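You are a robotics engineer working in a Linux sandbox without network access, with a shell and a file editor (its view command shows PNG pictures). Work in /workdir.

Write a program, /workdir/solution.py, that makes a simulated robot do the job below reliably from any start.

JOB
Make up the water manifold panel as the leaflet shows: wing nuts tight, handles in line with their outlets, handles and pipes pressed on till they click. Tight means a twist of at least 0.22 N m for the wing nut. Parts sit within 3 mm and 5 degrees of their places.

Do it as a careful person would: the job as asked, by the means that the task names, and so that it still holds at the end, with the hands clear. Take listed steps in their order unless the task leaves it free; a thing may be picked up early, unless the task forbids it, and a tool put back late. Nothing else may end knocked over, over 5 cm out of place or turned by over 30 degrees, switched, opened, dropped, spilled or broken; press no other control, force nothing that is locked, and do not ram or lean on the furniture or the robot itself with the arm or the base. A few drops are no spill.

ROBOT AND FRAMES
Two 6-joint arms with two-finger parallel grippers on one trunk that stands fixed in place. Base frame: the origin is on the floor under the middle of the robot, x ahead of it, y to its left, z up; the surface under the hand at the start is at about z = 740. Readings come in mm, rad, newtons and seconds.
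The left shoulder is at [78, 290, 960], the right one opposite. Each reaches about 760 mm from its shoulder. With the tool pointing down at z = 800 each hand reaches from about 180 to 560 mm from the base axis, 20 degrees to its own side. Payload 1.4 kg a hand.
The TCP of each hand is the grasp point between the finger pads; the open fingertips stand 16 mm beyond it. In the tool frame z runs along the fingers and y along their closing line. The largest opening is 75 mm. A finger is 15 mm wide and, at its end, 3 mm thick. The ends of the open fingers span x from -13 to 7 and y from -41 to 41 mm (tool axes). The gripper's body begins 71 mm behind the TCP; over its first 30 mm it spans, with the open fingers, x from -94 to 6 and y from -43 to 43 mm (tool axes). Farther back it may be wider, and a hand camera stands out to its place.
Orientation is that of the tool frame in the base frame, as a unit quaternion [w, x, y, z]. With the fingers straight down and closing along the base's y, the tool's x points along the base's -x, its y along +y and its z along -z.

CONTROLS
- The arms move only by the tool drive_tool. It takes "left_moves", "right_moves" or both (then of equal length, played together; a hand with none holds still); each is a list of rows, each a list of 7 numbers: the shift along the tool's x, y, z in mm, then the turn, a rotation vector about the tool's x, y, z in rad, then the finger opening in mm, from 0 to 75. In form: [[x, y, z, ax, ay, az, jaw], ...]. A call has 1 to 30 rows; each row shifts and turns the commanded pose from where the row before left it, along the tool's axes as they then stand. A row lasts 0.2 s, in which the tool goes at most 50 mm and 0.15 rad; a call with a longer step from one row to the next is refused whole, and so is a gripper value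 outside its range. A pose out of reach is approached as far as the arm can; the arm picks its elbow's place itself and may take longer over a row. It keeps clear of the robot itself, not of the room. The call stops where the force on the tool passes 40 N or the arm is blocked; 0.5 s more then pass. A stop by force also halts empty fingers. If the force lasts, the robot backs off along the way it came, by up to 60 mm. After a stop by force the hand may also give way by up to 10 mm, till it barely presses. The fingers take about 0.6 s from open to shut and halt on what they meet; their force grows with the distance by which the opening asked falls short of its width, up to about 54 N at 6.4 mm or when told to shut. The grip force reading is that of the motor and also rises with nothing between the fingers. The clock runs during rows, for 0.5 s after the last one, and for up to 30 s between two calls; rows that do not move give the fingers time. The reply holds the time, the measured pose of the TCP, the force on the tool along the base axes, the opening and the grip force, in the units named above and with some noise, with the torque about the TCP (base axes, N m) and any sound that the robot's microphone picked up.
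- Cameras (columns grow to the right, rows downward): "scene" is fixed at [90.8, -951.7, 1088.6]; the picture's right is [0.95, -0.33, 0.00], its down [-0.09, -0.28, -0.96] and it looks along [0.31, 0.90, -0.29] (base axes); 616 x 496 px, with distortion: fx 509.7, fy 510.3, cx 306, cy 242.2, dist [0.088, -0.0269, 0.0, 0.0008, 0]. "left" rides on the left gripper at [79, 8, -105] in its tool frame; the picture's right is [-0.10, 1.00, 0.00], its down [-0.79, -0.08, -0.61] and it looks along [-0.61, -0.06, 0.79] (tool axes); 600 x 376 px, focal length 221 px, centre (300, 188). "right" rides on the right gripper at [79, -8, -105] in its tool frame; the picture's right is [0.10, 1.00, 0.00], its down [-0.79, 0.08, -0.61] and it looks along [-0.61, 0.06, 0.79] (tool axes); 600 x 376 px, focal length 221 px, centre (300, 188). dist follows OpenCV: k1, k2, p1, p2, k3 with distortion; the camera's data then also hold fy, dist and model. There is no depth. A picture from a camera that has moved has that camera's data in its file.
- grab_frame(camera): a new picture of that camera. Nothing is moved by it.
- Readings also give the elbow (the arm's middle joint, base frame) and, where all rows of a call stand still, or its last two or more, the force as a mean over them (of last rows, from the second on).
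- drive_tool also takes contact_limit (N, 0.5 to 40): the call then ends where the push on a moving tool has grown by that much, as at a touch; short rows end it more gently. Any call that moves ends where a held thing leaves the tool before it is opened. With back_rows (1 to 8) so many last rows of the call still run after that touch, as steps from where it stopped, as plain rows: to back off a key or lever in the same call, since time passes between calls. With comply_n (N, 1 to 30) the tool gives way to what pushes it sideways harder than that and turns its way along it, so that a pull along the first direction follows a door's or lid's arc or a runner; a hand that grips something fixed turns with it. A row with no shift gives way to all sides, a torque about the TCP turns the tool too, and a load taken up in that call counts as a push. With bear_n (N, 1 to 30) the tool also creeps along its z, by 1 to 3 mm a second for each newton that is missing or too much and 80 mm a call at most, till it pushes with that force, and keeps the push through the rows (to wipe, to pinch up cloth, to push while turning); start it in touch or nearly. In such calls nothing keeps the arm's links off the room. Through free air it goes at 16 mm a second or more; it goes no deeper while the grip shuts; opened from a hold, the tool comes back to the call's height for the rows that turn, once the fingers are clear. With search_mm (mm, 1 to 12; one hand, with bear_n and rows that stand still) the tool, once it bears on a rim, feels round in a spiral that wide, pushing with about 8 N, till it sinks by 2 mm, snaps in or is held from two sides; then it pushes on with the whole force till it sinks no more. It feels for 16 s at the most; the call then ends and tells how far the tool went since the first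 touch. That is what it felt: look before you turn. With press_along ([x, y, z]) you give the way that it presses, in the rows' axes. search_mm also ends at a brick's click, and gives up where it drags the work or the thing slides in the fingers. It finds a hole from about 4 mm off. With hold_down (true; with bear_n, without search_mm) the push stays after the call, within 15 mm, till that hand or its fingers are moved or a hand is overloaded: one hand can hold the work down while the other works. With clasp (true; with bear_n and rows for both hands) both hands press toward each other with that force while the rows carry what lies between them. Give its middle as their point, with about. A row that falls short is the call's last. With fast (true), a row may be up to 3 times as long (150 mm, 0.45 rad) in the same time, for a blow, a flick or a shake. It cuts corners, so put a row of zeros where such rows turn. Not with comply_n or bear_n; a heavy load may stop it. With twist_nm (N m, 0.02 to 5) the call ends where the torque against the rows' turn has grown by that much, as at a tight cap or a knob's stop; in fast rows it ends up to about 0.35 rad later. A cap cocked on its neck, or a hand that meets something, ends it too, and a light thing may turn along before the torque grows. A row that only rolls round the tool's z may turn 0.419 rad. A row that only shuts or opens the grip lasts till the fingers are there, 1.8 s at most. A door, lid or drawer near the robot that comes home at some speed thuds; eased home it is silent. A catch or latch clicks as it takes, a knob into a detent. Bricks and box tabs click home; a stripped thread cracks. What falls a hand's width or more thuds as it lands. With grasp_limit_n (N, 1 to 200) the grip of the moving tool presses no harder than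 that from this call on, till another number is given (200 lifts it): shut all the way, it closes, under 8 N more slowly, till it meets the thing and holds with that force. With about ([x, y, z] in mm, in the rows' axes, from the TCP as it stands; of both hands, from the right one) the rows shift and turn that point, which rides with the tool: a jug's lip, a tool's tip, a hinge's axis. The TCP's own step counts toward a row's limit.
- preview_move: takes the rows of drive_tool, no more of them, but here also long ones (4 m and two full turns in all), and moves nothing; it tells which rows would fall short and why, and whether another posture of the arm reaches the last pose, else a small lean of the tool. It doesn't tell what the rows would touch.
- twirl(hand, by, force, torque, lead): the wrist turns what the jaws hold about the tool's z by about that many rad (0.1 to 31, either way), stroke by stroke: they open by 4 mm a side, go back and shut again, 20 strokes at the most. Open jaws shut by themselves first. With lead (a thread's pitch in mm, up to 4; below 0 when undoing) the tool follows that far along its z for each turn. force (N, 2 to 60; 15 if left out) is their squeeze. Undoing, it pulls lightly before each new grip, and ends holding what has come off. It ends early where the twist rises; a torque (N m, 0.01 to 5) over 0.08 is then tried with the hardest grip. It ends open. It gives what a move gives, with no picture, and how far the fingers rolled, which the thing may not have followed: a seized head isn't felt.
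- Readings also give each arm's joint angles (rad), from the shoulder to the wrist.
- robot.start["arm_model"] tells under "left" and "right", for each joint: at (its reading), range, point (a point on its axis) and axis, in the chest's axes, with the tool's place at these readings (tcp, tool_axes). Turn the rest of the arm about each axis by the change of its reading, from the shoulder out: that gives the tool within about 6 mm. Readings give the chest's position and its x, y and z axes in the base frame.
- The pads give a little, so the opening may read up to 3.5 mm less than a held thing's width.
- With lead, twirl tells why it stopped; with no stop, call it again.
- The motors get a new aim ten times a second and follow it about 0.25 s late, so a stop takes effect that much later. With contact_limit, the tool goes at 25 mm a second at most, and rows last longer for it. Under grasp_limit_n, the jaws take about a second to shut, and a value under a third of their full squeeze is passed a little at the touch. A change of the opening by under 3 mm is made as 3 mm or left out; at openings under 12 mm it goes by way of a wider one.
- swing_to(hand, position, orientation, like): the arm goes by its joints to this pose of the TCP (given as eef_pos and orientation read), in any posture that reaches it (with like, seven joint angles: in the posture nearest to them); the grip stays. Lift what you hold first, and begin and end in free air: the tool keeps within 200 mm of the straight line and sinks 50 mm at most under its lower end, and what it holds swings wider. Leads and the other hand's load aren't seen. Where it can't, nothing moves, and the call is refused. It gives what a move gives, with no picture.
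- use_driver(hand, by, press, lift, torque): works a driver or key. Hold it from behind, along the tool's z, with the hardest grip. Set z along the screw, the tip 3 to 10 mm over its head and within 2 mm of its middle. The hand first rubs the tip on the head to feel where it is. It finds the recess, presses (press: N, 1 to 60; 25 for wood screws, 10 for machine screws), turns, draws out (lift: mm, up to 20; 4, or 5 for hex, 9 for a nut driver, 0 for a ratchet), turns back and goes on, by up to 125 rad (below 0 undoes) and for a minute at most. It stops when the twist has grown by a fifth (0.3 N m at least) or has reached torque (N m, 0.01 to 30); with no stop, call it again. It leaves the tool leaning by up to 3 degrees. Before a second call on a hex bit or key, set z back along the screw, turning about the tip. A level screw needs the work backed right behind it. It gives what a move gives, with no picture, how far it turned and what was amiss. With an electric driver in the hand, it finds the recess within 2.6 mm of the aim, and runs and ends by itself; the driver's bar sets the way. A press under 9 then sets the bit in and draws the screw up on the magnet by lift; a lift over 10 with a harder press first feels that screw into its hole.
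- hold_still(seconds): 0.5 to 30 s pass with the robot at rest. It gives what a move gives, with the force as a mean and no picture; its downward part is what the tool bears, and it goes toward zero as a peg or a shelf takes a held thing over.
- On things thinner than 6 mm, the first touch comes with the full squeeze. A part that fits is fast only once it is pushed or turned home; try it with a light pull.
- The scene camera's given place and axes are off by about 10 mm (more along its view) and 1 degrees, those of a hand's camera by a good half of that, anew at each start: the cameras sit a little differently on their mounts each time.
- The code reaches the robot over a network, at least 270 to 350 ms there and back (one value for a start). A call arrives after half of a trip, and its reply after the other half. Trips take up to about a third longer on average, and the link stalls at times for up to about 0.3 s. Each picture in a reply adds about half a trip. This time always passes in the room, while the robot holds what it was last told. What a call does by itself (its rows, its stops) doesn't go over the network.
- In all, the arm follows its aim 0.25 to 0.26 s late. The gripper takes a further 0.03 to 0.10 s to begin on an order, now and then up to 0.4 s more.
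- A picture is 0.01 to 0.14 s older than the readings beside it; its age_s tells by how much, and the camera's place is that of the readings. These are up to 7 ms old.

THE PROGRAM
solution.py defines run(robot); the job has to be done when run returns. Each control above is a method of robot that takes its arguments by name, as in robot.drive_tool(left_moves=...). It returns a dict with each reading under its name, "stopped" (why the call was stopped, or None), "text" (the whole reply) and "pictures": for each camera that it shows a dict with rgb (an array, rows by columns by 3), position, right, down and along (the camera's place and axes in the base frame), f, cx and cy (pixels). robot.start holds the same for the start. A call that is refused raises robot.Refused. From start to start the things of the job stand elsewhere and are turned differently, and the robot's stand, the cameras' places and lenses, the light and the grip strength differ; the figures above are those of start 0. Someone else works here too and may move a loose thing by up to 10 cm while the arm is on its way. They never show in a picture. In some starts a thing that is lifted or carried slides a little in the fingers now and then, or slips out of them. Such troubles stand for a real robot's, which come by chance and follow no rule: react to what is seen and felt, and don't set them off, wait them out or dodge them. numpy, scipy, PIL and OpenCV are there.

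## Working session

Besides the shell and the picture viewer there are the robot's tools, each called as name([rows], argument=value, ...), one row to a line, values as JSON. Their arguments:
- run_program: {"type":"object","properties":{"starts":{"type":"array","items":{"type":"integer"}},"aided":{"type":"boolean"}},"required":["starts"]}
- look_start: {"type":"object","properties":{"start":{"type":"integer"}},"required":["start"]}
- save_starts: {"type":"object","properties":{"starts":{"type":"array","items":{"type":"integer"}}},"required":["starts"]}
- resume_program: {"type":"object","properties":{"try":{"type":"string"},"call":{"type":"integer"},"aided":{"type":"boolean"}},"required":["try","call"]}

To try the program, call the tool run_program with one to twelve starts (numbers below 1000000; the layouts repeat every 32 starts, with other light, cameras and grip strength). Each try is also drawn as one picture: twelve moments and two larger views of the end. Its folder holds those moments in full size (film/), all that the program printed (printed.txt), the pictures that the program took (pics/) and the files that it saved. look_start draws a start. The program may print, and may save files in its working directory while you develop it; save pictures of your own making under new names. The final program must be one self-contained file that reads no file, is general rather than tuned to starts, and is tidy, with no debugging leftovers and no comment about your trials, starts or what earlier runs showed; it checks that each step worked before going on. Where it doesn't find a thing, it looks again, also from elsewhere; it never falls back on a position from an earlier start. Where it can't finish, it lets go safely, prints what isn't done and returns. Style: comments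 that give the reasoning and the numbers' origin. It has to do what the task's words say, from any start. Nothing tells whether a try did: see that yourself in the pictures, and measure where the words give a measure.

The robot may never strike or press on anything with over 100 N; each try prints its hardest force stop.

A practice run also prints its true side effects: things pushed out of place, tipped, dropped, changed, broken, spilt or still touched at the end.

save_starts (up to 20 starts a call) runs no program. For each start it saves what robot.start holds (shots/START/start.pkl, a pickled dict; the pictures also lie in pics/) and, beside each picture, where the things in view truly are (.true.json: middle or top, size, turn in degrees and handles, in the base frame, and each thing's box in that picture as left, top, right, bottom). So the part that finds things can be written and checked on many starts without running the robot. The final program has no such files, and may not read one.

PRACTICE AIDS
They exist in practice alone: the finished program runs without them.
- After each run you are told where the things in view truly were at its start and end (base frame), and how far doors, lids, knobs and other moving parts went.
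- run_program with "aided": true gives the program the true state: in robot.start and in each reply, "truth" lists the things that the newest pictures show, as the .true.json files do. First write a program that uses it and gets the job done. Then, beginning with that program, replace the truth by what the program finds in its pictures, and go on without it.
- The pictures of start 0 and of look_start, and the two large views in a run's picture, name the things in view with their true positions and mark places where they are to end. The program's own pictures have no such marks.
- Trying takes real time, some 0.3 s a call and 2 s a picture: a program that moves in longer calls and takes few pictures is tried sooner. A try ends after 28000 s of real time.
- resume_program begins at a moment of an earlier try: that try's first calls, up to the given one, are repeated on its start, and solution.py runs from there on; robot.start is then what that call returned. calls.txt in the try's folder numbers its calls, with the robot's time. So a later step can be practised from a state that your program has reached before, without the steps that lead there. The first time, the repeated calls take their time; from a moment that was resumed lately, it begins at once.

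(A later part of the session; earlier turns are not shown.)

```bash
cd /workdir; cat src/hands.py src/job.py
```

```text
# ---------------------------------------------------------------- handling

class Hands(Lookout):
    """Takes parts up, turns them by setting them down, and offers them to their seats."""

    def stops(self, part):
        """The poses in which a part can be set down: in each way that it can lie, turned in steps of 30 degrees,
        on a free spot handy for each arm and one that both reach. For want of room, where it lay at first."""
        relief = self.relief(but=[part])
        level = (abs(relief.height - self.tray.T[2, 3]) < 3).astype('u1')
        p = carry(self.tray.T, np.mgrid[-150:151:10, -380:381:10, 0:1].reshape(3, -1).T)
        free = cv2.distanceTransform(level, cv2.DIST_L2, 3).ravel()[relief.cells(p)] - part.shape.radius
        if free.max() < 3:
            return (self.tray.T @ (inv(self.tray.T) @ part.T if part.home is None else part.home))[None]
        far = np.array([np.linalg.norm((p - arm.chain.point[0])[:, :2], axis=1) for arm in self.arms])
        spots = []
        for awkward in (*abs(far - 360), far.max(0) - 400):   # 360 mm out, the hand can lean every way
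            spot = p[(awkward / 100 + 20 / free.clip(0.01)).argmin()]
            if all(np.linalg.norm(spot - other) > 40 for other in spots):
                spots.append(spot)
        turns = spin(UP, np.radians(range(0, 360, 30)))
        return np.array([pose(turn, spot) @ rest for spot in spots for rest in part.kind.rests for turn in turns])

    def route(self, part, goals, rise, extra=0):
        """Plans the part's way to one of these poses, from which the hand must be able to rise so far."""
        def goal_costs(arm, relief, T, opening):
            costs = pose_costs(arm, relief, T, opening, rise) + np.reshape(extra, (-1, 1, 1))
            # The part may sit a few degrees off in the fingers, and the camera aims it best from above.
            ok = costs < NEVER
            sight = unit(T[ok, :3, :3] @ arm.lens[:3, 3])
            costs[ok] += 35 * (0.18 - arm.room(T[ok])).clip(0) + 4 * (0.6 - sight[:, 2]).clip(0)
            return costs

        reliefs = {arm: self.relief(arm.other.parked, [part]) for arm in self.arms}
        options = {arm: picks(arm, self.relief(arm.other.parked), reliefs[arm], part) for arm in self.arms}
        route = Route(part, options, reliefs, goals, goal_costs, self.stops(part))
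        if route.cost >= NEVER:   # the first time it gets a closer look, and the others go first
            part.misses, part.baulks = 2, part.baulks + 1
            if part.baulks > 1:
                self.shove(part)
            raise Trouble('I find no way to grip the %s and put it in place' % part.name)
        return route

    def shove(self, part):
        """Pushes a part that can't be gripped where it lies toward more room, if there is a way to."""
        brink = [Ghost(brink_shape(), np.eye(4), self.tray)]
        plans = [(*shoves(arm, *(self.relief(arm.other.parked, but, brink) for but in ([], [part]))), arm) for arm in self.arms]
        cost, T, shift, arm = min(plans, key=lambda plan: plan[0])
        if cost < NEVER / 2:
            start, arm.jaw = inv(self.tray.T) @ T, 0.0
            self.park(arm.other)
            arm.go(backed(T, 35), self.relief(arm.other.column))
            for back, shake in (17, 3), (0, 2):
                self.look(arm)
                arm.settle(backed(self.tray.T @ start, back), shake)
            arm.follow([moved(self.tray.T @ start, shift * share) for share in np.linspace(0, 1, 13)[1:]], contact_limit=18)
            arm.relax()
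            arm.line(backed(moved(arm.T, -3 * unit(shift)), 35), 9, 3)
            part.lay(moved(part.T, 0.7 * shift), self.tray, 0.2, 0.02, 5, 0.5)
            part.misses = 2

    def roomy(self, T, part, width):
        """The opening that keeps the fingers best clear of a part and of its neighbours, with nothing else between them."""
        relief, openings = self.relief(), np.minimum(width + np.arange(6, 25, 2), 75)
        slack = np.min([relief.slack(np.array([backed(T, way)] * len(openings)), openings) for way in (0, 7, 14, 25)], 0)
        swept = np.minimum.accumulate(self.relief(but=[part]).slack(np.array([T] * len(openings)), openings))
        return openings[(np.minimum(slack, swept).clip(None, 2) - abs(openings - width - 16) / 100).argmax()]

    def expect(self, thing, view):
        share = view.share(thing)
        if share is not None and share < self.LOST:
            thing.misses = 2
            raise Trouble('the %s is not where I thought' % thing.name)
        return view

    def take(self, route):
        part, arm, planned = route.part, route.arm, route.part.T
        width = part.kind.width[route.way]
        self.park(arm.other)
        arm.jaw = self.roomy(part.T @ route.pick, part, width)
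        arm.go(backed(part.T @ route.pick, 35), self.relief(arm.other.column))
        part.loosen(part.doubt(0.02, 0.01, 0.7, 0.3))
        for back, approach, shake in (17, arm.settle, 3), (0, arm.line_up, 2):
            view = self.expect(part, self.look(arm, part))
            if part.kind.small:
                self.reconsider(part, view)
            if np.dot(apart(part.T, planned), (1, part.shape.radius)) > 8:
                raise Trouble('the %s lies otherwise than I planned for' % part.name)
            approach(backed(part.T @ route.pick, back), shake)
        # The jaws centre the part and square a long one to their pads; a small one they square in part only.
        off, askew = inv(arm.T) @ part.T @ route.grip, 0.5 * part.kind.small
        step = np.r_[rotvec(off[:3, :3]), off[:3, 3]] * [askew, 1, askew, 1, 0, 1]
        arm.grip(0)
        part.way, part.width = route.way, width
        part.home = inv(self.tray.T) @ part.T if part.home is None else part.home
        if not part.kind.suits(route.way, arm.opening):
            self.misgripped(arm, part)
            raise Trouble('the grip on the %s reads %.1f mm' % (part.name, arm.opening))
        A, part.baulks = adjoint(route.hold), 0
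        doubt = np.r_[[0.015 if part.kind.small else 0.025] * 3, 0.7, 0.4, 0.7] + abs(step) * [1, 0, 1, 0, 0, 0]
        part.put(arm.T @ nudge(step) @ inv(route.hold), A @ np.diag(doubt ** 2) @ A.T, arm)
        part.loosen(part.doubt(0.06, 0, 0, 0))   # the finger that comes first may turn it where it lies
        arm.hold(part)
        arm.line(moved(arm.T, 34 * UP), 8, 2)   # the pipes stand 20 mm deep in their blocks
        self.expect(part, self.look(arm))

    def misgripped(self, arm, part):
        """A part that has turned in the fingers near the bench's edge is kept, to be let go over the mat."""
        part.misses, part.baulks = 2, part.baulks + 1
        part.kind.distrust(part.way)
        alone = self.relief(but=[part]).slack(moved(arm.T, 3 * UP)[None], arm.opening)[0] > 1   # nothing else is between them
        if part.exposed and alone and arm.opening > 1:
            part.put(part.T, part.doubt(0.3, 0.3, 3, 3), arm)
            part.width = arm.opening + 2
            arm.hold(part)

    def over(self, arm, place, height):
        """The tool's pose that has the held part so high over a place."""
        T = moved(place @ inv(arm.held.local), height * UP)
        if arm.room(T) < -0.03:
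            raise Trouble('the %s has turned in the fingers too far to be put in place' % arm.held.name)
        return T

    def let_go(self, arm, place, carrier, *doubt):
        """Opens, backs off and looks how the part has come to lie; it should be about at that place."""
        part = arm.held
        arm.relax()
        part.lay(place, carrier, *doubt)
        arm.hold(None)
        arm.grip(self.roomy(arm.T, part, part.width))
        arm.loosen(1)
        arm.line(backed(arm.T, 35), 9, 3)
        self.expect(part, self.look(arm, part))

    def set_down(self, arm, target, settled):
        """Puts the held part down; both poses are in the tray's axes."""
        arm.go(self.over(arm, self.tray.T @ target, 22), self.relief(arm.other.column))
        self.expect(arm.held, self.look(arm))
        arm.settle(self.over(arm, self.tray.T @ target, 0), 1.7)
        self.let_go(arm, self.tray.T @ settled, self.tray, 0.1, 0.02, 2.5, 0.5)

    def bring(self, part, seats, rise):
        """Gets the part into a hand that can put it on one of these seats; returns that arm and seat."""
        for part.stops in range(7):
            self.review(part)
            route = self.route(part, self.panel.T @ np.array(seats), rise)
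            stop = inv(self.tray.T) @ [route.target, route.settled]
            self.take(route)
            if route.goal is not None:
                return route.arm, seats[route.goal]
            self.set_down(route.arm, *stop)
        raise Trouble('the %s does not stay as I set it down' % part.name)

    def miss(self, part, seat):
        """How far a part is from its seat: its shift in the panel's axes, its tilt and its turn in degrees."""
        off = inv(self.panel.T @ seat) @ part.T
        turn = np.degrees([np.arccos(min(off[2, 2], 1)), np.arctan2(off[1, 0], off[0, 0])])
        return seat[:3, :3] @ off[:3, 3], *turn

    def offer(self, arm, seat, mouth):
        """Holds the part in line with its seat, 5 mm over the height at which they would first touch."""
        arm.go(self.over(arm, self.panel.T @ seat, mouth + 24), self.relief(arm.other.column))
        self.expect(self.panel, self.expect(arm.held, self.look(arm)))
        arm.settle(self.over(arm, self.panel.T @ seat, mouth + 11))
        self.expect(arm.held, self.look(arm))
        for _ in range(3):
            arm.line_up(self.over(arm, self.panel.T @ seat, mouth + 5))
            self.expect(arm.held, self.look(arm))
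            shift, tilt, turn = self.miss(arm.held, seat)
            if np.linalg.norm(shift[:2]) < 1.5 and max(tilt, abs(turn)) < 2:
                break
        if self.relief().slack(self.over(arm, self.panel.T @ seat, 3)[None], arm.opening)[0] < -0.2:
            raise Trouble('the %s has turned in the fingers, which leaves them no room' % arm.held.name)

    def lower(self, arm, local, place, goal, step, most, shake):
        """Lowers a frame that rides with the tool till it is so high over a place, or a click comes; tells whether it got there.

        Each time that it stalls, it is pushed by a step harder, up to the most, in N."""
        def height():
            return (arm.T @ local - place)[2, 3]

        push, advance = 0, 7
        limit = 39 if arm.held is None else 35   # at 40 N the robot backs off, and would take a held part along
        while height() > goal and 'snap' not in arm.sounds:
            wanted = max(height() - advance, goal - 2)
            arm.bear(push)
            arm.settle(moved(place @ inv(local), wanted * UP), shake)
            if height() - wanted > 0.4 * advance:
                spare = min(most - push, limit - arm.force)
                if spare < 2:
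                    break
                push += min(step, spare)
            advance = 1.5 if push else 4
        return height() <= goal

    def enter(self, arm, seat, mouth, depth):
        """Lowers the part with a light tremor till a picture shows it sunk so deep past the mouth.

        Where it stays on the rim it is lifted, looked at, and tried a little to another side."""
        part, arm.sounds = arm.held, ''
        for peck in range(12):
            place = moved(self.panel.T @ seat, spin(UP, 2.4 * peck) @ X * 0.65 * np.sqrt(max(peck - 1, 0)))
            if peck:
                arm.line_up(self.over(arm, place, mouth + 4))
            sunk = self.lower(arm, part.local, place, mouth - depth, 3, 6, 1.6)
            lowest = arm.T
            arm.relax()
            if 'snap' in arm.sounds:
                return
            if sunk:   # or the hand has sunk alone, as the part gave way in the fingers
                arm.loosen(1)
                self.expect(part, self.look(arm))
                shift, tilt, _ = self.miss(part, seat)
                if np.linalg.norm(shift[:2]) < 5 and mouth - shift[2] > depth - 1.5 and tilt < 12:   # beside it would be 8 mm
                    return
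            arm.settle(self.over(arm, self.panel.T @ seat, mouth + 6), 1.6)
            arm.loosen(1)
            self.expect(part, self.look(arm))
            # A picture tells least well how far off a small thing is; the height of the rim on which it stood tells that.
            sight, excess = unit(part.middle - arm.camera[:3, 3]), (lowest @ part.local - place)[2, 3] - mouth
            if not sunk and part.shape.radius < 60 and sight[2] < -0.4:
                part.local = inv(arm.T) @ moved(part.T, 0.75 * (excess.clip(-1.2, 1.2) - excess) * sight / sight[2])
        raise Trouble('the %s does not go onto its seat' % part.name)

    def recover(self):
        """Gets the hands clear and empty after a step has gone wrong."""
        for arm in self.arms:
            part = arm.held
            if part is not None and arm.opening < 0.6 * part.width - 2:
                arm.hold(None)
                part.kind.distrust(part.way)
                part.lay(moved(part.T, (self.relief().top(part.middle) + 8 - part.middle[2]) * UP), self.tray, 0.1, 0.1, 2, 2)
                part.misses = 2
            arm.relax()
            arm.loosen(2)
            if arm.clearance(arm.T[None], self.relief())[0] < arm.CLEAR:
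                if arm.held is None and arm.jaw == 0:
                    arm.grip(arm.opening + 12)
                arm.line(backed(arm.T, 35) if arm.held is None else moved(arm.T, 35 * UP), 8, 3)
        if self.surveyed and self.panel.misses >= 2:
            self.find_panel_again()
        for arm in self.arms:
            if arm.held is not None:
                self.put_away(arm)

    def put_away(self, arm):
        """Sets the held part down on a free spot or where it lay, feeling for the touch, as I may be wrong about how it is held."""
        part, relief = arm.held, self.relief(arm.other.column)
        places = (np.array([*self.stops(part), self.tray.T @ part.home])[:, None] @ part.kind.same).reshape(-1, 4, 4)
        T = eased(places, inv(part.local), part.kind) @ inv(part.local)
        last_resort = np.arange(len(T)) >= len(T) - len(part.kind.same)
        best = (pose_costs(arm, relief, T, part.width + 10, 32) + 9 * last_resort).argmin()
        arm.go(moved(T[best], 32 * UP), relief)
        arm.settle(moved(T[best], 20 * UP))
        arm.line(moved(T[best], -2 * UP), 3, contact_limit=7)
        with suppress(Trouble):
            self.let_go(arm, places[best], self.tray, 0.1, 0.05, 2.5, 1)
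        part.misses = 2


# ---------------------------------------------------------------- the job

def seat_at(x, y, z):
    return pose(None, [x, y, z])


class Job(Hands):
    """The leaflet's steps. A part counts as fitted, and gets its seat, only once a picture shows it there."""
    SIDE = {RED: 1, BLUE: -1}   # each manifold's outlets rest on the strip of its colour
    THREAD_Z = 58               # a nut slips this low over the stud's plain tip, by the pictures
< truncated lines 273-319 >
...ide * SEAT_X, 0, SEAT_Z), self.panel) for colour, side in self.SIDE.items()]
        built += [Ghost(self.nuts[0].shape, seat_at(0, y, self.THREAD_Z), self.panel) for y in (STUD_Y, -STUD_Y)]
        manifolds = self.manifolds[RED] + self.manifolds[BLUE]

        def pick_cost(part, but=(), more=()):
            return min(cost for arm in self.arms for cost, _ in picks(
                arm, self.relief(arm.other.parked, but, more), self.relief(arm.other.parked, [part, *but], more), part))

        for part in self.loose():
            outside = (abs(carry(inv(self.panel.T), part.middle[None])[0, :2]) - [130, 135]).max()
            if part not in manifolds and outside < 80:
                self.review(part)
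                now = pick_cost(part)
                if now < NEVER and (outside < 0 or pick_cost(part, manifolds, built) > min(now + 3, 6)):
                    self.set_aside(part)

    def fit_manifold(self, part):
        self.clear_way()
        # 8 mm over its seat the round body is still 2 mm clear of the saddles' posts.
        arm, seat = self.bring(part, [seat_at(self.SIDE[part.colour] * SEAT_X, 0, SEAT_Z)], 40)
        self.offer(arm, seat, 8)
        self.enter(arm, seat, 8, 6.8)
        self.let_go(arm, self.panel.T @ seat, self.panel, 0.01, 0.015, 1, 1)
        self.check(part, seat)

    def fit_bar(self, part):
        mouth = STUD_TOP - BAR_Z
        arm, seat = self.bring(part, self.free([seat_at(0, y, BAR_Z) for y in (STUD_Y, -STUD_Y)], part), mouth + 24)
        self.offer(arm, seat, mouth)
        for depth in 7.5, 17:   # a first, short try tips it little in the fingers if it misses the stud
            self.enter(arm, seat, mouth, depth)
        # Its hole has 1 mm of play. It keeps inward till it is below the fence's top, 7.5 mm
        # up, then outward to pass the manifolds' collars, which stand 3.9 mm above the seat.
        for height, outward in (4.5, -1.5), (-1.5, 2.5):
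            place = self.panel.T @ moved(seat, outward * np.sign(seat[1, 3]) * Y)
            arm.settle(self.over(arm, place, height), 1.3)
        self.let_go(arm, self.panel.T @ seat, self.panel, 0.02, 0.04, 0.7, 1.2)
        self.check(part, seat, False)   # from its end, a bar that has tipped up looks much like a level one

    def start_nut(self, part):
        mouth = STUD_TOP - self.THREAD_Z
        self.review(part)
        studs = self.free([seat_at(0, y, self.THREAD_Z) for y in (STUD_Y, -STUD_Y)], part)
        for stud in studs:   # if it has caught the thread after all, a pull would lift the panel
            off = self.miss(part, stud)[0]
            if np.linalg.norm(off[:2]) < 4 and off[2] < 4:
                return self.check(part, moved(stud, min(off[2], 0) * UP), False)
        arm, seat = self.bring(part, [stud @ pose(spin(Z, a)) for stud in studs for a in np.radians(range(0, 180, 15))], mouth + 24)
        self.offer(arm, seat, mouth)
        if any(bar.misses >= 2 and bar.seat[1, 3] * seat[1, 3] > 0 for bar in self.bars):
            raise Trouble('I do not see the clamp bar under the wing nut')
        self.enter(arm, seat, mouth, 4.3)
        self.let_go(arm, self.panel.T @ seat, self.panel, 0.15, 0.03, 0.5, 1.2)
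        self.check(part, seat)

    def on_stud(self, nut, turn=0):
        """The nut's pose, set true on its stud and turned clockwise so far along the thread of 1 mm pitch."""
        L = inv(self.panel.T) @ nut.T
        return self.panel.T @ pose(spin(Z, np.arctan2(L[1, 0], L[0, 0]) - turn), [*nut.seat[:2, 3], L[2, 3] - turn / 2 / np.pi])

    def to_go(self, nut):
        return (inv(self.panel.T) @ nut.T)[2, 3] - self.SNUG_Z

    def watch_nut(self, arm, nut):
        self.expect(nut, self.look(arm, nut, (0.3, 0.02, 0.5, 1), (0, 0.6, -0.6, 1.2, -1.2, 1.6)))

    def plan_stroke(self, nut, snug):
        """The arm, the grip and the turns of the longest stroke about the stud, leaning if it is far."""
        turns, kind, plans = np.arange(25) * 0.135, nut.kind, []
        T = np.array([self.on_stud(nut, turn) for turn in turns])[:, None, None] @ kind.grips
        for arm in self.arms:
            costs = pose_costs(arm, self.relief(arm.other.parked, [nut]), T, self.NUT_CLEAR, 20).reshape(len(turns), -1)
            able = np.cumprod(costs < NEVER, 0)
            count = able.sum(0)
            worth = turns[1] * count - 0.3 * (costs * able).sum(0) / count.clip(1) - 0.1 * np.repeat(kind.depth - 8, len(kind.same))
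            # Under a strong twist the pads slip off the wings' tips, while on the hub the wings catch them.
            worth -= 0.6 * snug * np.repeat(kind.by_tips, len(kind.same)) + 0.3 * (arm is not self.nearest(nut.middle))
            worth -= NEVER * (count < 4)
            k = worth.argmax()
            plans.append((worth[k], arm, k // len(kind.same), kind.grips.reshape(-1, 4, 4)[k], turns[1:count[k]]))
        worth, *plan = max(plans, key=lambda plan: plan[0])
        if worth < -NEVER / 2:
            raise Trouble('no hand can turn the wing nut')
        return plan

    def stroke(self, nut, snug):
        """Turns the nut by one stroke; tells whether the twist ended it.

        The robot's stop only notices a twist that grows, so near the end I turn by 0.3 rad
        or so at a time, which adds about 0.15 N m, and read the twist myself."""
        for _ in range(3):   # the nut may have lagged behind the last stroke
            arm, way, grip, turns = self.plan_stroke(nut, snug)
            planned = self.on_stud(nut)
            self.park(arm.other)
            arm.jaw = self.NUT_CLEAR
            arm.go(backed(planned @ grip, 20), self.relief(arm.other.column))
            self.watch_nut(arm, nut)
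            if apart(self.on_stud(nut), planned)[1] < 0.2:
                break
        else:
            raise Trouble('I am not sure how the wing nut stands')
        arm.settle(self.on_stud(nut) @ grip, 2.5)
        arm.grip(0)
        if not nut.kind.suits(way, arm.opening):
            raise Trouble('the grip on the wing nut reads %.1f mm' % arm.opening)
        start, hold = arm.T, inv(self.on_stud(nut)) @ arm.T
        curve, twist, stopped = [self.on_stud(nut, turn) @ hold for turn in turns], 0, None
        while curve and twist < self.TWIST and not stopped:
            count = len(curve) if not snug else 3 if twist < 0.3 else 2
            stopped, curve = arm.follow(curve[:count], twist_nm=self.TWIST if snug else 0.45), curve[count:]
            twist = arm.reply[arm.hand + '_ft_torque'][2]
        stalled = twist >= self.TWIST or 'torque' in str(stopped)
        turned = (0.5 - rotvec(arm.T[:3, :3] @ start[:3, :3].T)[2]) % (2 * np.pi) - 0.5
        nut.lay(self.on_stud(nut, turned), self.panel, 0.1, 0.01, 0.3, 0.4)
        self.panel.loosen(spread(Z, 0.004, 0, 0.7, 0))
        for part in self.bars + self.manifolds[RED] + self.manifolds[BLUE]:   # they shift within their play till they are clamped
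            part.loosen(part.doubt(0.004, 0, 0.6, 0))
        arm.relax()
        arm.grip(self.NUT_CLEAR)
        arm.loosen(1)
        arm.line(backed(arm.T, 28), 9, 3 if stalled else 1)
        if stalled:
            self.watch_nut(arm, nut)
        return stalled

    def tighten(self, nut):
        """It is tight when it bears the full twist and lies on the bar."""
        for _ in range(45):
            if nut.stalls == 3:   # each further one would add to the strain on the thread
                raise Trouble('the wing nut jams above the bar')
            snug = nut.stalls > 0 or self.to_go(nut) < 1.8   # a stroke goes 0.5 mm, and I see its height to about 1
            nut.stalls = nut.stalls + 1 if self.stroke(nut, snug) else 0
            if snug and nut.stalls and self.to_go(nut) < 0.5 + nut.stalls:
                nut.tight = True
                return
        raise Trouble('the wing nut does not get tight')

    def fit_nut(self, nut):
        if nut.seat is None or nut.misses >= 2:
            nut.seat = None
            self.start_nut(nut)
        self.tighten(nut)

    def start_on(self, part, x, z, mouth, depth):
        """Sets a part loosely on a branch of the manifold of its colour."""
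        manifold, = self.manifolds[part.colour]
        x0, y0 = (inv(self.panel.T) @ manifold.T)[:2, 3]   # it has a millimetre or two of play in its saddles
        seats = [seat_at(x0 + self.SIDE[part.colour] * x, y0 + y, SEAT_Z + z) for y in BRANCHES]
        arm, seat = self.bring(part, self.free(seats, part), mouth + 24)
        self.offer(arm, seat, mouth)
        self.enter(arm, seat, mouth, depth)
        return arm, seat

    def press(self, arm, local, place, depth):
        """Pushes straight down, by so many mm at most; tells whether it clicked."""
        with suppress(Trouble):   # a stop by force only ends the push
            self.lower(arm, local, place, -depth, 7, 45, 0)
        self.panel.loosen(spread(Z, 0.004, 0, 0.7, 0))
        return 'snap' in arm.sounds

    def press_home(self, arm, seat):
        """Presses the held part on till it clicks. Then it is fast: a pull would take the panel along."""
        part = arm.held
        part.presses += 1
        if self.press(arm, part.local, self.panel.T @ seat, 8):
            part.seat = seat
        self.let_go(arm, self.panel.T @ seat, self.panel, 0.08, 0.015, 0.5, 1.2)
        # The pads slide at about 25 N, and a click may take more. A handle is gripped anew first, as a bare push may turn it.
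        if part.seat is None and (part.presses > 1 or not part.kind.small):
            self.press_on_top(part, seat)
        if part.seat is None:
            raise Trouble('the %s has not clicked' % part.name)

    def press_on_top(self, part, seat):
        """Pushes a part that stands loose on its seat with the lowest point of the shut fingers, on the middle of its top."""
        R = tool(*DICE.uniform([-np.pi, 0, -np.pi], [np.pi, 1.3, np.pi], (5000, 3)).T)
        tips = np.outer(1 - 4.5 * (6 * R[:, 2, 0]).clip(-1, 1), X) + FINGER[0, 0] * Z   # their end is 9 mm wide
        T = poses(R, carry(part.T, part.shape.corners.max(0)[None] * Z) - np.einsum('nij,nj->ni', R, tips))
        costs = np.array([pose_costs(arm, self.relief(arm.other.parked), moved(T, 6 * UP), 0, 25) +
                          pose_costs(arm, self.relief(arm.other.parked, [part]), moved(T, -4 * UP), 0, 25) for arm in self.arms])
        costs += 6 * R[:, 2, 0].clip(0) * part.kind.small   # on the fingers' sloping edge a handle rolls away
        if costs.min() >= NEVER:
            return
        arm, T = self.arms[costs.min(1).argmin()], T[costs.min(0).argmin()]
        local, arm.sounds = inv(T) @ part.T, ''
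        self.park(arm.other)
        arm.go(moved(T, 25 * UP), self.relief(arm.other.column))
        arm.grip(0)
        part.lay(self.panel.T @ moved(seat, self.miss(part, seat)[0]), self.panel, 0.05, 0.01, 0.5, 0.8)
        view = self.expect(part, self.look(arm, part))
        if part.kind.small and (abs(self.miss(part, seat)[2]) > 2.5 or (view.share(part) or 0) < self.SURE):
            raise Trouble('the %s has turned out of line' % part.name)
        arm.line_up(moved(part.T @ inv(local), 5 * UP))
        if self.press(arm, local, part.T, 13):   # the tips sink some way into a pipe's mouth
            part.seat = seat
        arm.relax()
        arm.loosen(1)
        arm.line(moved(arm.T, 30 * UP), 9, 3)
        self.expect(part, self.look(arm, part))

    def fit_handle(self, part):
        """Once clicked it can't be turned, so it is pressed only when it is seen in line."""
        stem = STEM_X, STEM_FOOT, STEM_TOP - STEM_FOOT, 3.5
        arm, seat = self.start_on(part, *stem)
        if lean_of(arm.T) > 0.8 and 'snap' not in arm.sounds:   # the stem keeps it upright for a steeper grip
            self.let_go(arm, self.panel.T @ moved(seat, 2 * UP), self.panel, 0.15, 0.03, 0.7, 1.5)
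            arm, seat = self.start_on(part, *stem)
        for _ in range(5):
            shift, _, turn = self.miss(part, seat)
            if abs(turn) < 1.4 or 'snap' in arm.sounds:
                return self.press_home(arm, seat)
            arm.settle(self.over(arm, self.panel.T @ seat, shift[2]), 1.6)
            arm.loosen(1)
            self.expect(part, self.look(arm))
        raise Trouble('the %s does not come into line' % part.name)

    def fit_pipe(self, part):
        """It is pressed only once it is 7 mm deep: for the first 4 it may still hang on the socket's chamfer."""
        self.press_home(*self.start_on(part, SOCKET_X, SOCKET_TOP - SOCKET_DEPTH, SOCKET_DEPTH, 7))

    def to_do(self):
        """The first of the leaflet's steps that is not done, and the parts that it still lacks."""
        if not self.surveyed:
            return lambda _: self.survey(), [self.tray]
        missed = [part for part in self.unclamped() if part.misses >= 2]
        if missed:
            return self.check_again, missed
        far, near = (RED, BLUE) if self.panel.T[0, 0] > 0 else (BLUE, RED)   # in this order, so as not to reach over
        steps = ((self.fit_manifold, self.manifolds[far] + self.manifolds[near]), (self.fit_bar, self.bars), (self.fit_nut, self.nuts),
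                 (self.fit_handle, self.handles[far] + self.handles[near]), (self.fit_pipe, self.pipes[far] + self.pipes[near]))
        for step, parts in steps:
            parts = [part for part in parts if part.seat is None or part in self.nuts and not part.tight]
            if parts:
                return step, parts
        return None, []

    def attempt(self, step, *args):
        """Tells whether the step worked; it begins by clearing up if the one before did not."""
        try:
            if self.troubled:
                self.recover()
            step(*args)
            self.troubled = False
        except (Trouble, self.robot.Refused) as trouble:
            print('Trouble:', trouble)
            self.troubled = True
        return not self.troubled

    def build(self):
        """Works till all is done, or till the parts of a step have given trouble 15 times each."""
        troubles = Counter()
        while True:
            step, parts = self.to_do()
            part = min(parts, key=lambda part: troubles[part], default=None)   # taking another first may free it
            if part is None or troubles[part] >= 15:
                break
            if not self.attempt(step, part):
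                troubles[part] += 3 if part.local is None else 1   # to search the whole bench in vain counts more
        for _ in range(4):
            if all(self.attempt(self.park, arm) for arm in self.arms):
                break


def run(robot):
    job = Job(robot)
    job.build()
    undone = Counter(part.name + ' not fitted' for part in job.parts if part.seat is None)
    undone += Counter('wing nut not tight' for nut in job.nuts if not nut.tight)
    print('Not done: ' + ', '.join('%d x %s' % (n, what) for what, n in undone.items()) if undone else 'The panel is made up.')
```

```bash
cd /workdir; cat exp/full.py; cat tools/mk.sh; cat tools/tr.sh
```

```text
_print = print; SEAT = [None]; NSTEP = [0]; TROUBLES = []
def rel(b, part):
    """truth of the part in the true panel's frame (middle), yaw and tilt"""
    T = b.robot.truth or []; P = [t for t in T if 'panel' in t['name']]
    if P: b.true_panel = P[0]
    if not hasattr(b, 'true_panel'): return ''
    P = b.true_panel; words = part.name.split(); c = [t for t in T if all(w in t['name'] for w in words)]
    if not c: return ''
    R = spin(UP, np.radians(P['yaw'] + 90)); mine = carry(inv(b.panel.T), part.middle[None])[0]
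    f = lambda t: (np.array(t['centre']) - [*P['centre'][:2], 772]) @ R
    t = min(c, key=lambda t: np.linalg.norm(f(t) - mine))
    return 'true-est %s yaw %d tilt %d' % ((f(t) - mine).round(1), (t['yaw'] - P['yaw'] + 90) % 180 - 90, t['tilt']) if np.linalg.norm(f(t) - mine) < 30 else 'true?'
def ms(b, part, seat): s, t, y = b.miss(part, seat); return '%s t%.1f y%.1f' % (s.round(1), t, y)
def job_hooks():
    global print
    def print(*a):
        say('PRINT', *a); TROUBLES.append(' '.join(map(str, a)).replace('Trouble: ', '')[:70])
    NOTE.append(lambda b, arm: (ms(b, arm.held, SEAT[0]) + ' ' + rel(b, arm.held)) if arm.held is not None and SEAT[0] is not None else rel(b, WATCH[0] or arm.held) if WATCH[0] or arm.held else '')
    @hook(Job, 'attempt')
    def _(f, b, step, *a):
        say('STEP', step.__name__, *[getattr(x, 'name', '') for x in a[:1]]); ok = f(b, step, *a)
        if ok and step.__name__ != 'park': NSTEP[0] += 1; mark(b, '%02d' % NSTEP[0])
        dump()
        if len(TROUBLES) >= MOST[0] or os.path.exists('/workdir/STOP') or os.path.exists('STOP'): raise KeyboardInterrupt
        return ok
    @hook(Hands, 'route')
    def _(f, b, part, *a):
        t = time.time(); r = f(b, part, *a)
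        say('ROUTE', part.name, part.middle.round(), 'tilt %.0f cost %.1f' % (np.degrees(np.arccos(part.T[2, 2].clip(-1, 1))), r.cost), r.arm.hand, 'w', part.kind.width[r.way], 'd', part.kind.depth[r.way], 'lean', np.degrees([lean_of(part.T @ r.pick), lean_of(r.target @ r.hold)]).round(), 'goal', r.goal, r.target[:3, 3].round(), '%.0fs' % (time.time() - t)); return r
    @hook(Hands, 'shove')
    def _(f, b, part): say('SHOVE', part.name, part.middle.round()); f(b, part); say('SHOVED', part.middle.round())
    @hook(Hands, 'take')
    def _(f, b, r): SEAT[0] = None; ROUTE[0] = r; f(b, r); ROUTE[0] = None
    @hook(Arm, 'grip')
    def _(f, a, o):
        r = ROUTE[0]; e = err(a.T, r.part.T @ r.pick) if r and o == 0 else None; f(a, o)
        if e is not None: say(' grip', e, a.opening)
    @hook(Hands, 'offer')
    def _(f, b, arm, seat, mouth): SEAT[0] = seat; f(b, arm, seat, mouth)
    @hook(Arm, 'settle')
    def _(f, a, T, shake=3):
        f(a, T, shake)
        if shake < 2: say(' down' if shake else ' press', ms(BENCH[0], a.held, SEAT[0]) if SEAT[0] is not None and a.held else err(a.T, T), 'push %.0f' % (((a.held.kind.mass if a.held else 0) - a.load) * 9.81), 'F', a.reply.get(a.hand + '_mean force', a.reply[a.hand + '_force']), a.sounds)
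        else: say(' settle', a.hand[0], err(a.T, T), 'lead', ((a.lead - a.sag(a.q)) * 1000).round(), *(['trim', (a.trim * np.ones(6) * 1000).round()] if a.load > 0 else []))
    @hook(Arm, 'take_aim')
    def _(f, a):
        T, t = a.T, a.reply['time']; f(a)
        if apart(T, a.T)[0] > 3 or a.reply['time'] == t: say(' AIM moved', err(a.T, T), a.reply['time'] - t)
    @hook(Job, 'check')
    def _(f, b, part, seat, *a): say('CHECK', part.name, ms(b, part, seat), rel(b, part)); f(b, part, seat, *a)
    @hook(Job, 'plan_stroke')
    def _(f, b, nut, snug):
        p = f(b, nut, snug); PLAN[0] = '%s w%.0f d%.0f lean %.0f plan %.2f' % (p[0].hand[0], nut.kind.width[p[1]], nut.kind.depth[p[1]], np.degrees(lean_of(nut.T @ p[2])), p[3][-1]); return p
    @hook(Job, 'stroke')
    def _(f, b, nut, snug):
        FOLLOW[0] = ''; out = f(b, nut, snug); say('STROKE', PLAN[0], out, 'z %.1f' % (inv(b.panel.T) @ nut.T)[2, 3], FOLLOW[0]); return out
    @hook(Arm, 'follow')
    def _(f, a, way, **how):
        out = f(a, way, **how); FOLLOW[0] += ' %.0fN/%.2f' % (np.linalg.norm(a.reply[a.hand + '_force']), a.reply[a.hand + '_ft_torque'][2]); return out
MOST = [14]; RESUME = [None]; ROUTE = [None]; PLAN = [None]; FOLLOW = ['']
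MORE.append(job_hooks)
def experiment(robot):
    try:
        if RESUME[0]: NSTEP[0] = int(RESUME[0][-6:-4]); resumed(robot, RESUME[0], Job).build()
        else: RUN(robot)
    except KeyboardInterrupt: _print('ABORTED')
    finally: _print(len(TROUBLES) - 1, 'troubles:', '; '.join(TROUBLES[:6] + TROUBLES[6:][-2:]))
#!/bin/sh
# mk.sh [experiment]: builds solution.py (with the development hooks if an experiment is named)
cd /workdir
F=""; for f in head kin solid shapes world find space arm plan work hands job; do [ -f src/$f.py ] && F="$F src/$f.py"; done
if [ -n "$1" ]; then cat $F exp/debug.py $(for e in "$@"; do echo exp/$e.py; done) > solution.py; else cat $F > solution.py; fi
python3 -m py_compile solution.py
#!/bin/sh
# tr.sh run from to [width] [grep -v pattern]
awk -v a=$2 -v b=$3 '{n=substr($1,2)+0} n>=a&&n<=b' /workdir/runs/$1/trace.txt | grep -v "${5:-zzzz}" | sed 's/^\[\([0-9]*\) [0-9]*s\] */\1 /; s/  */ /g; s/true-est/te/' | cut -c1-${4:-150}
```

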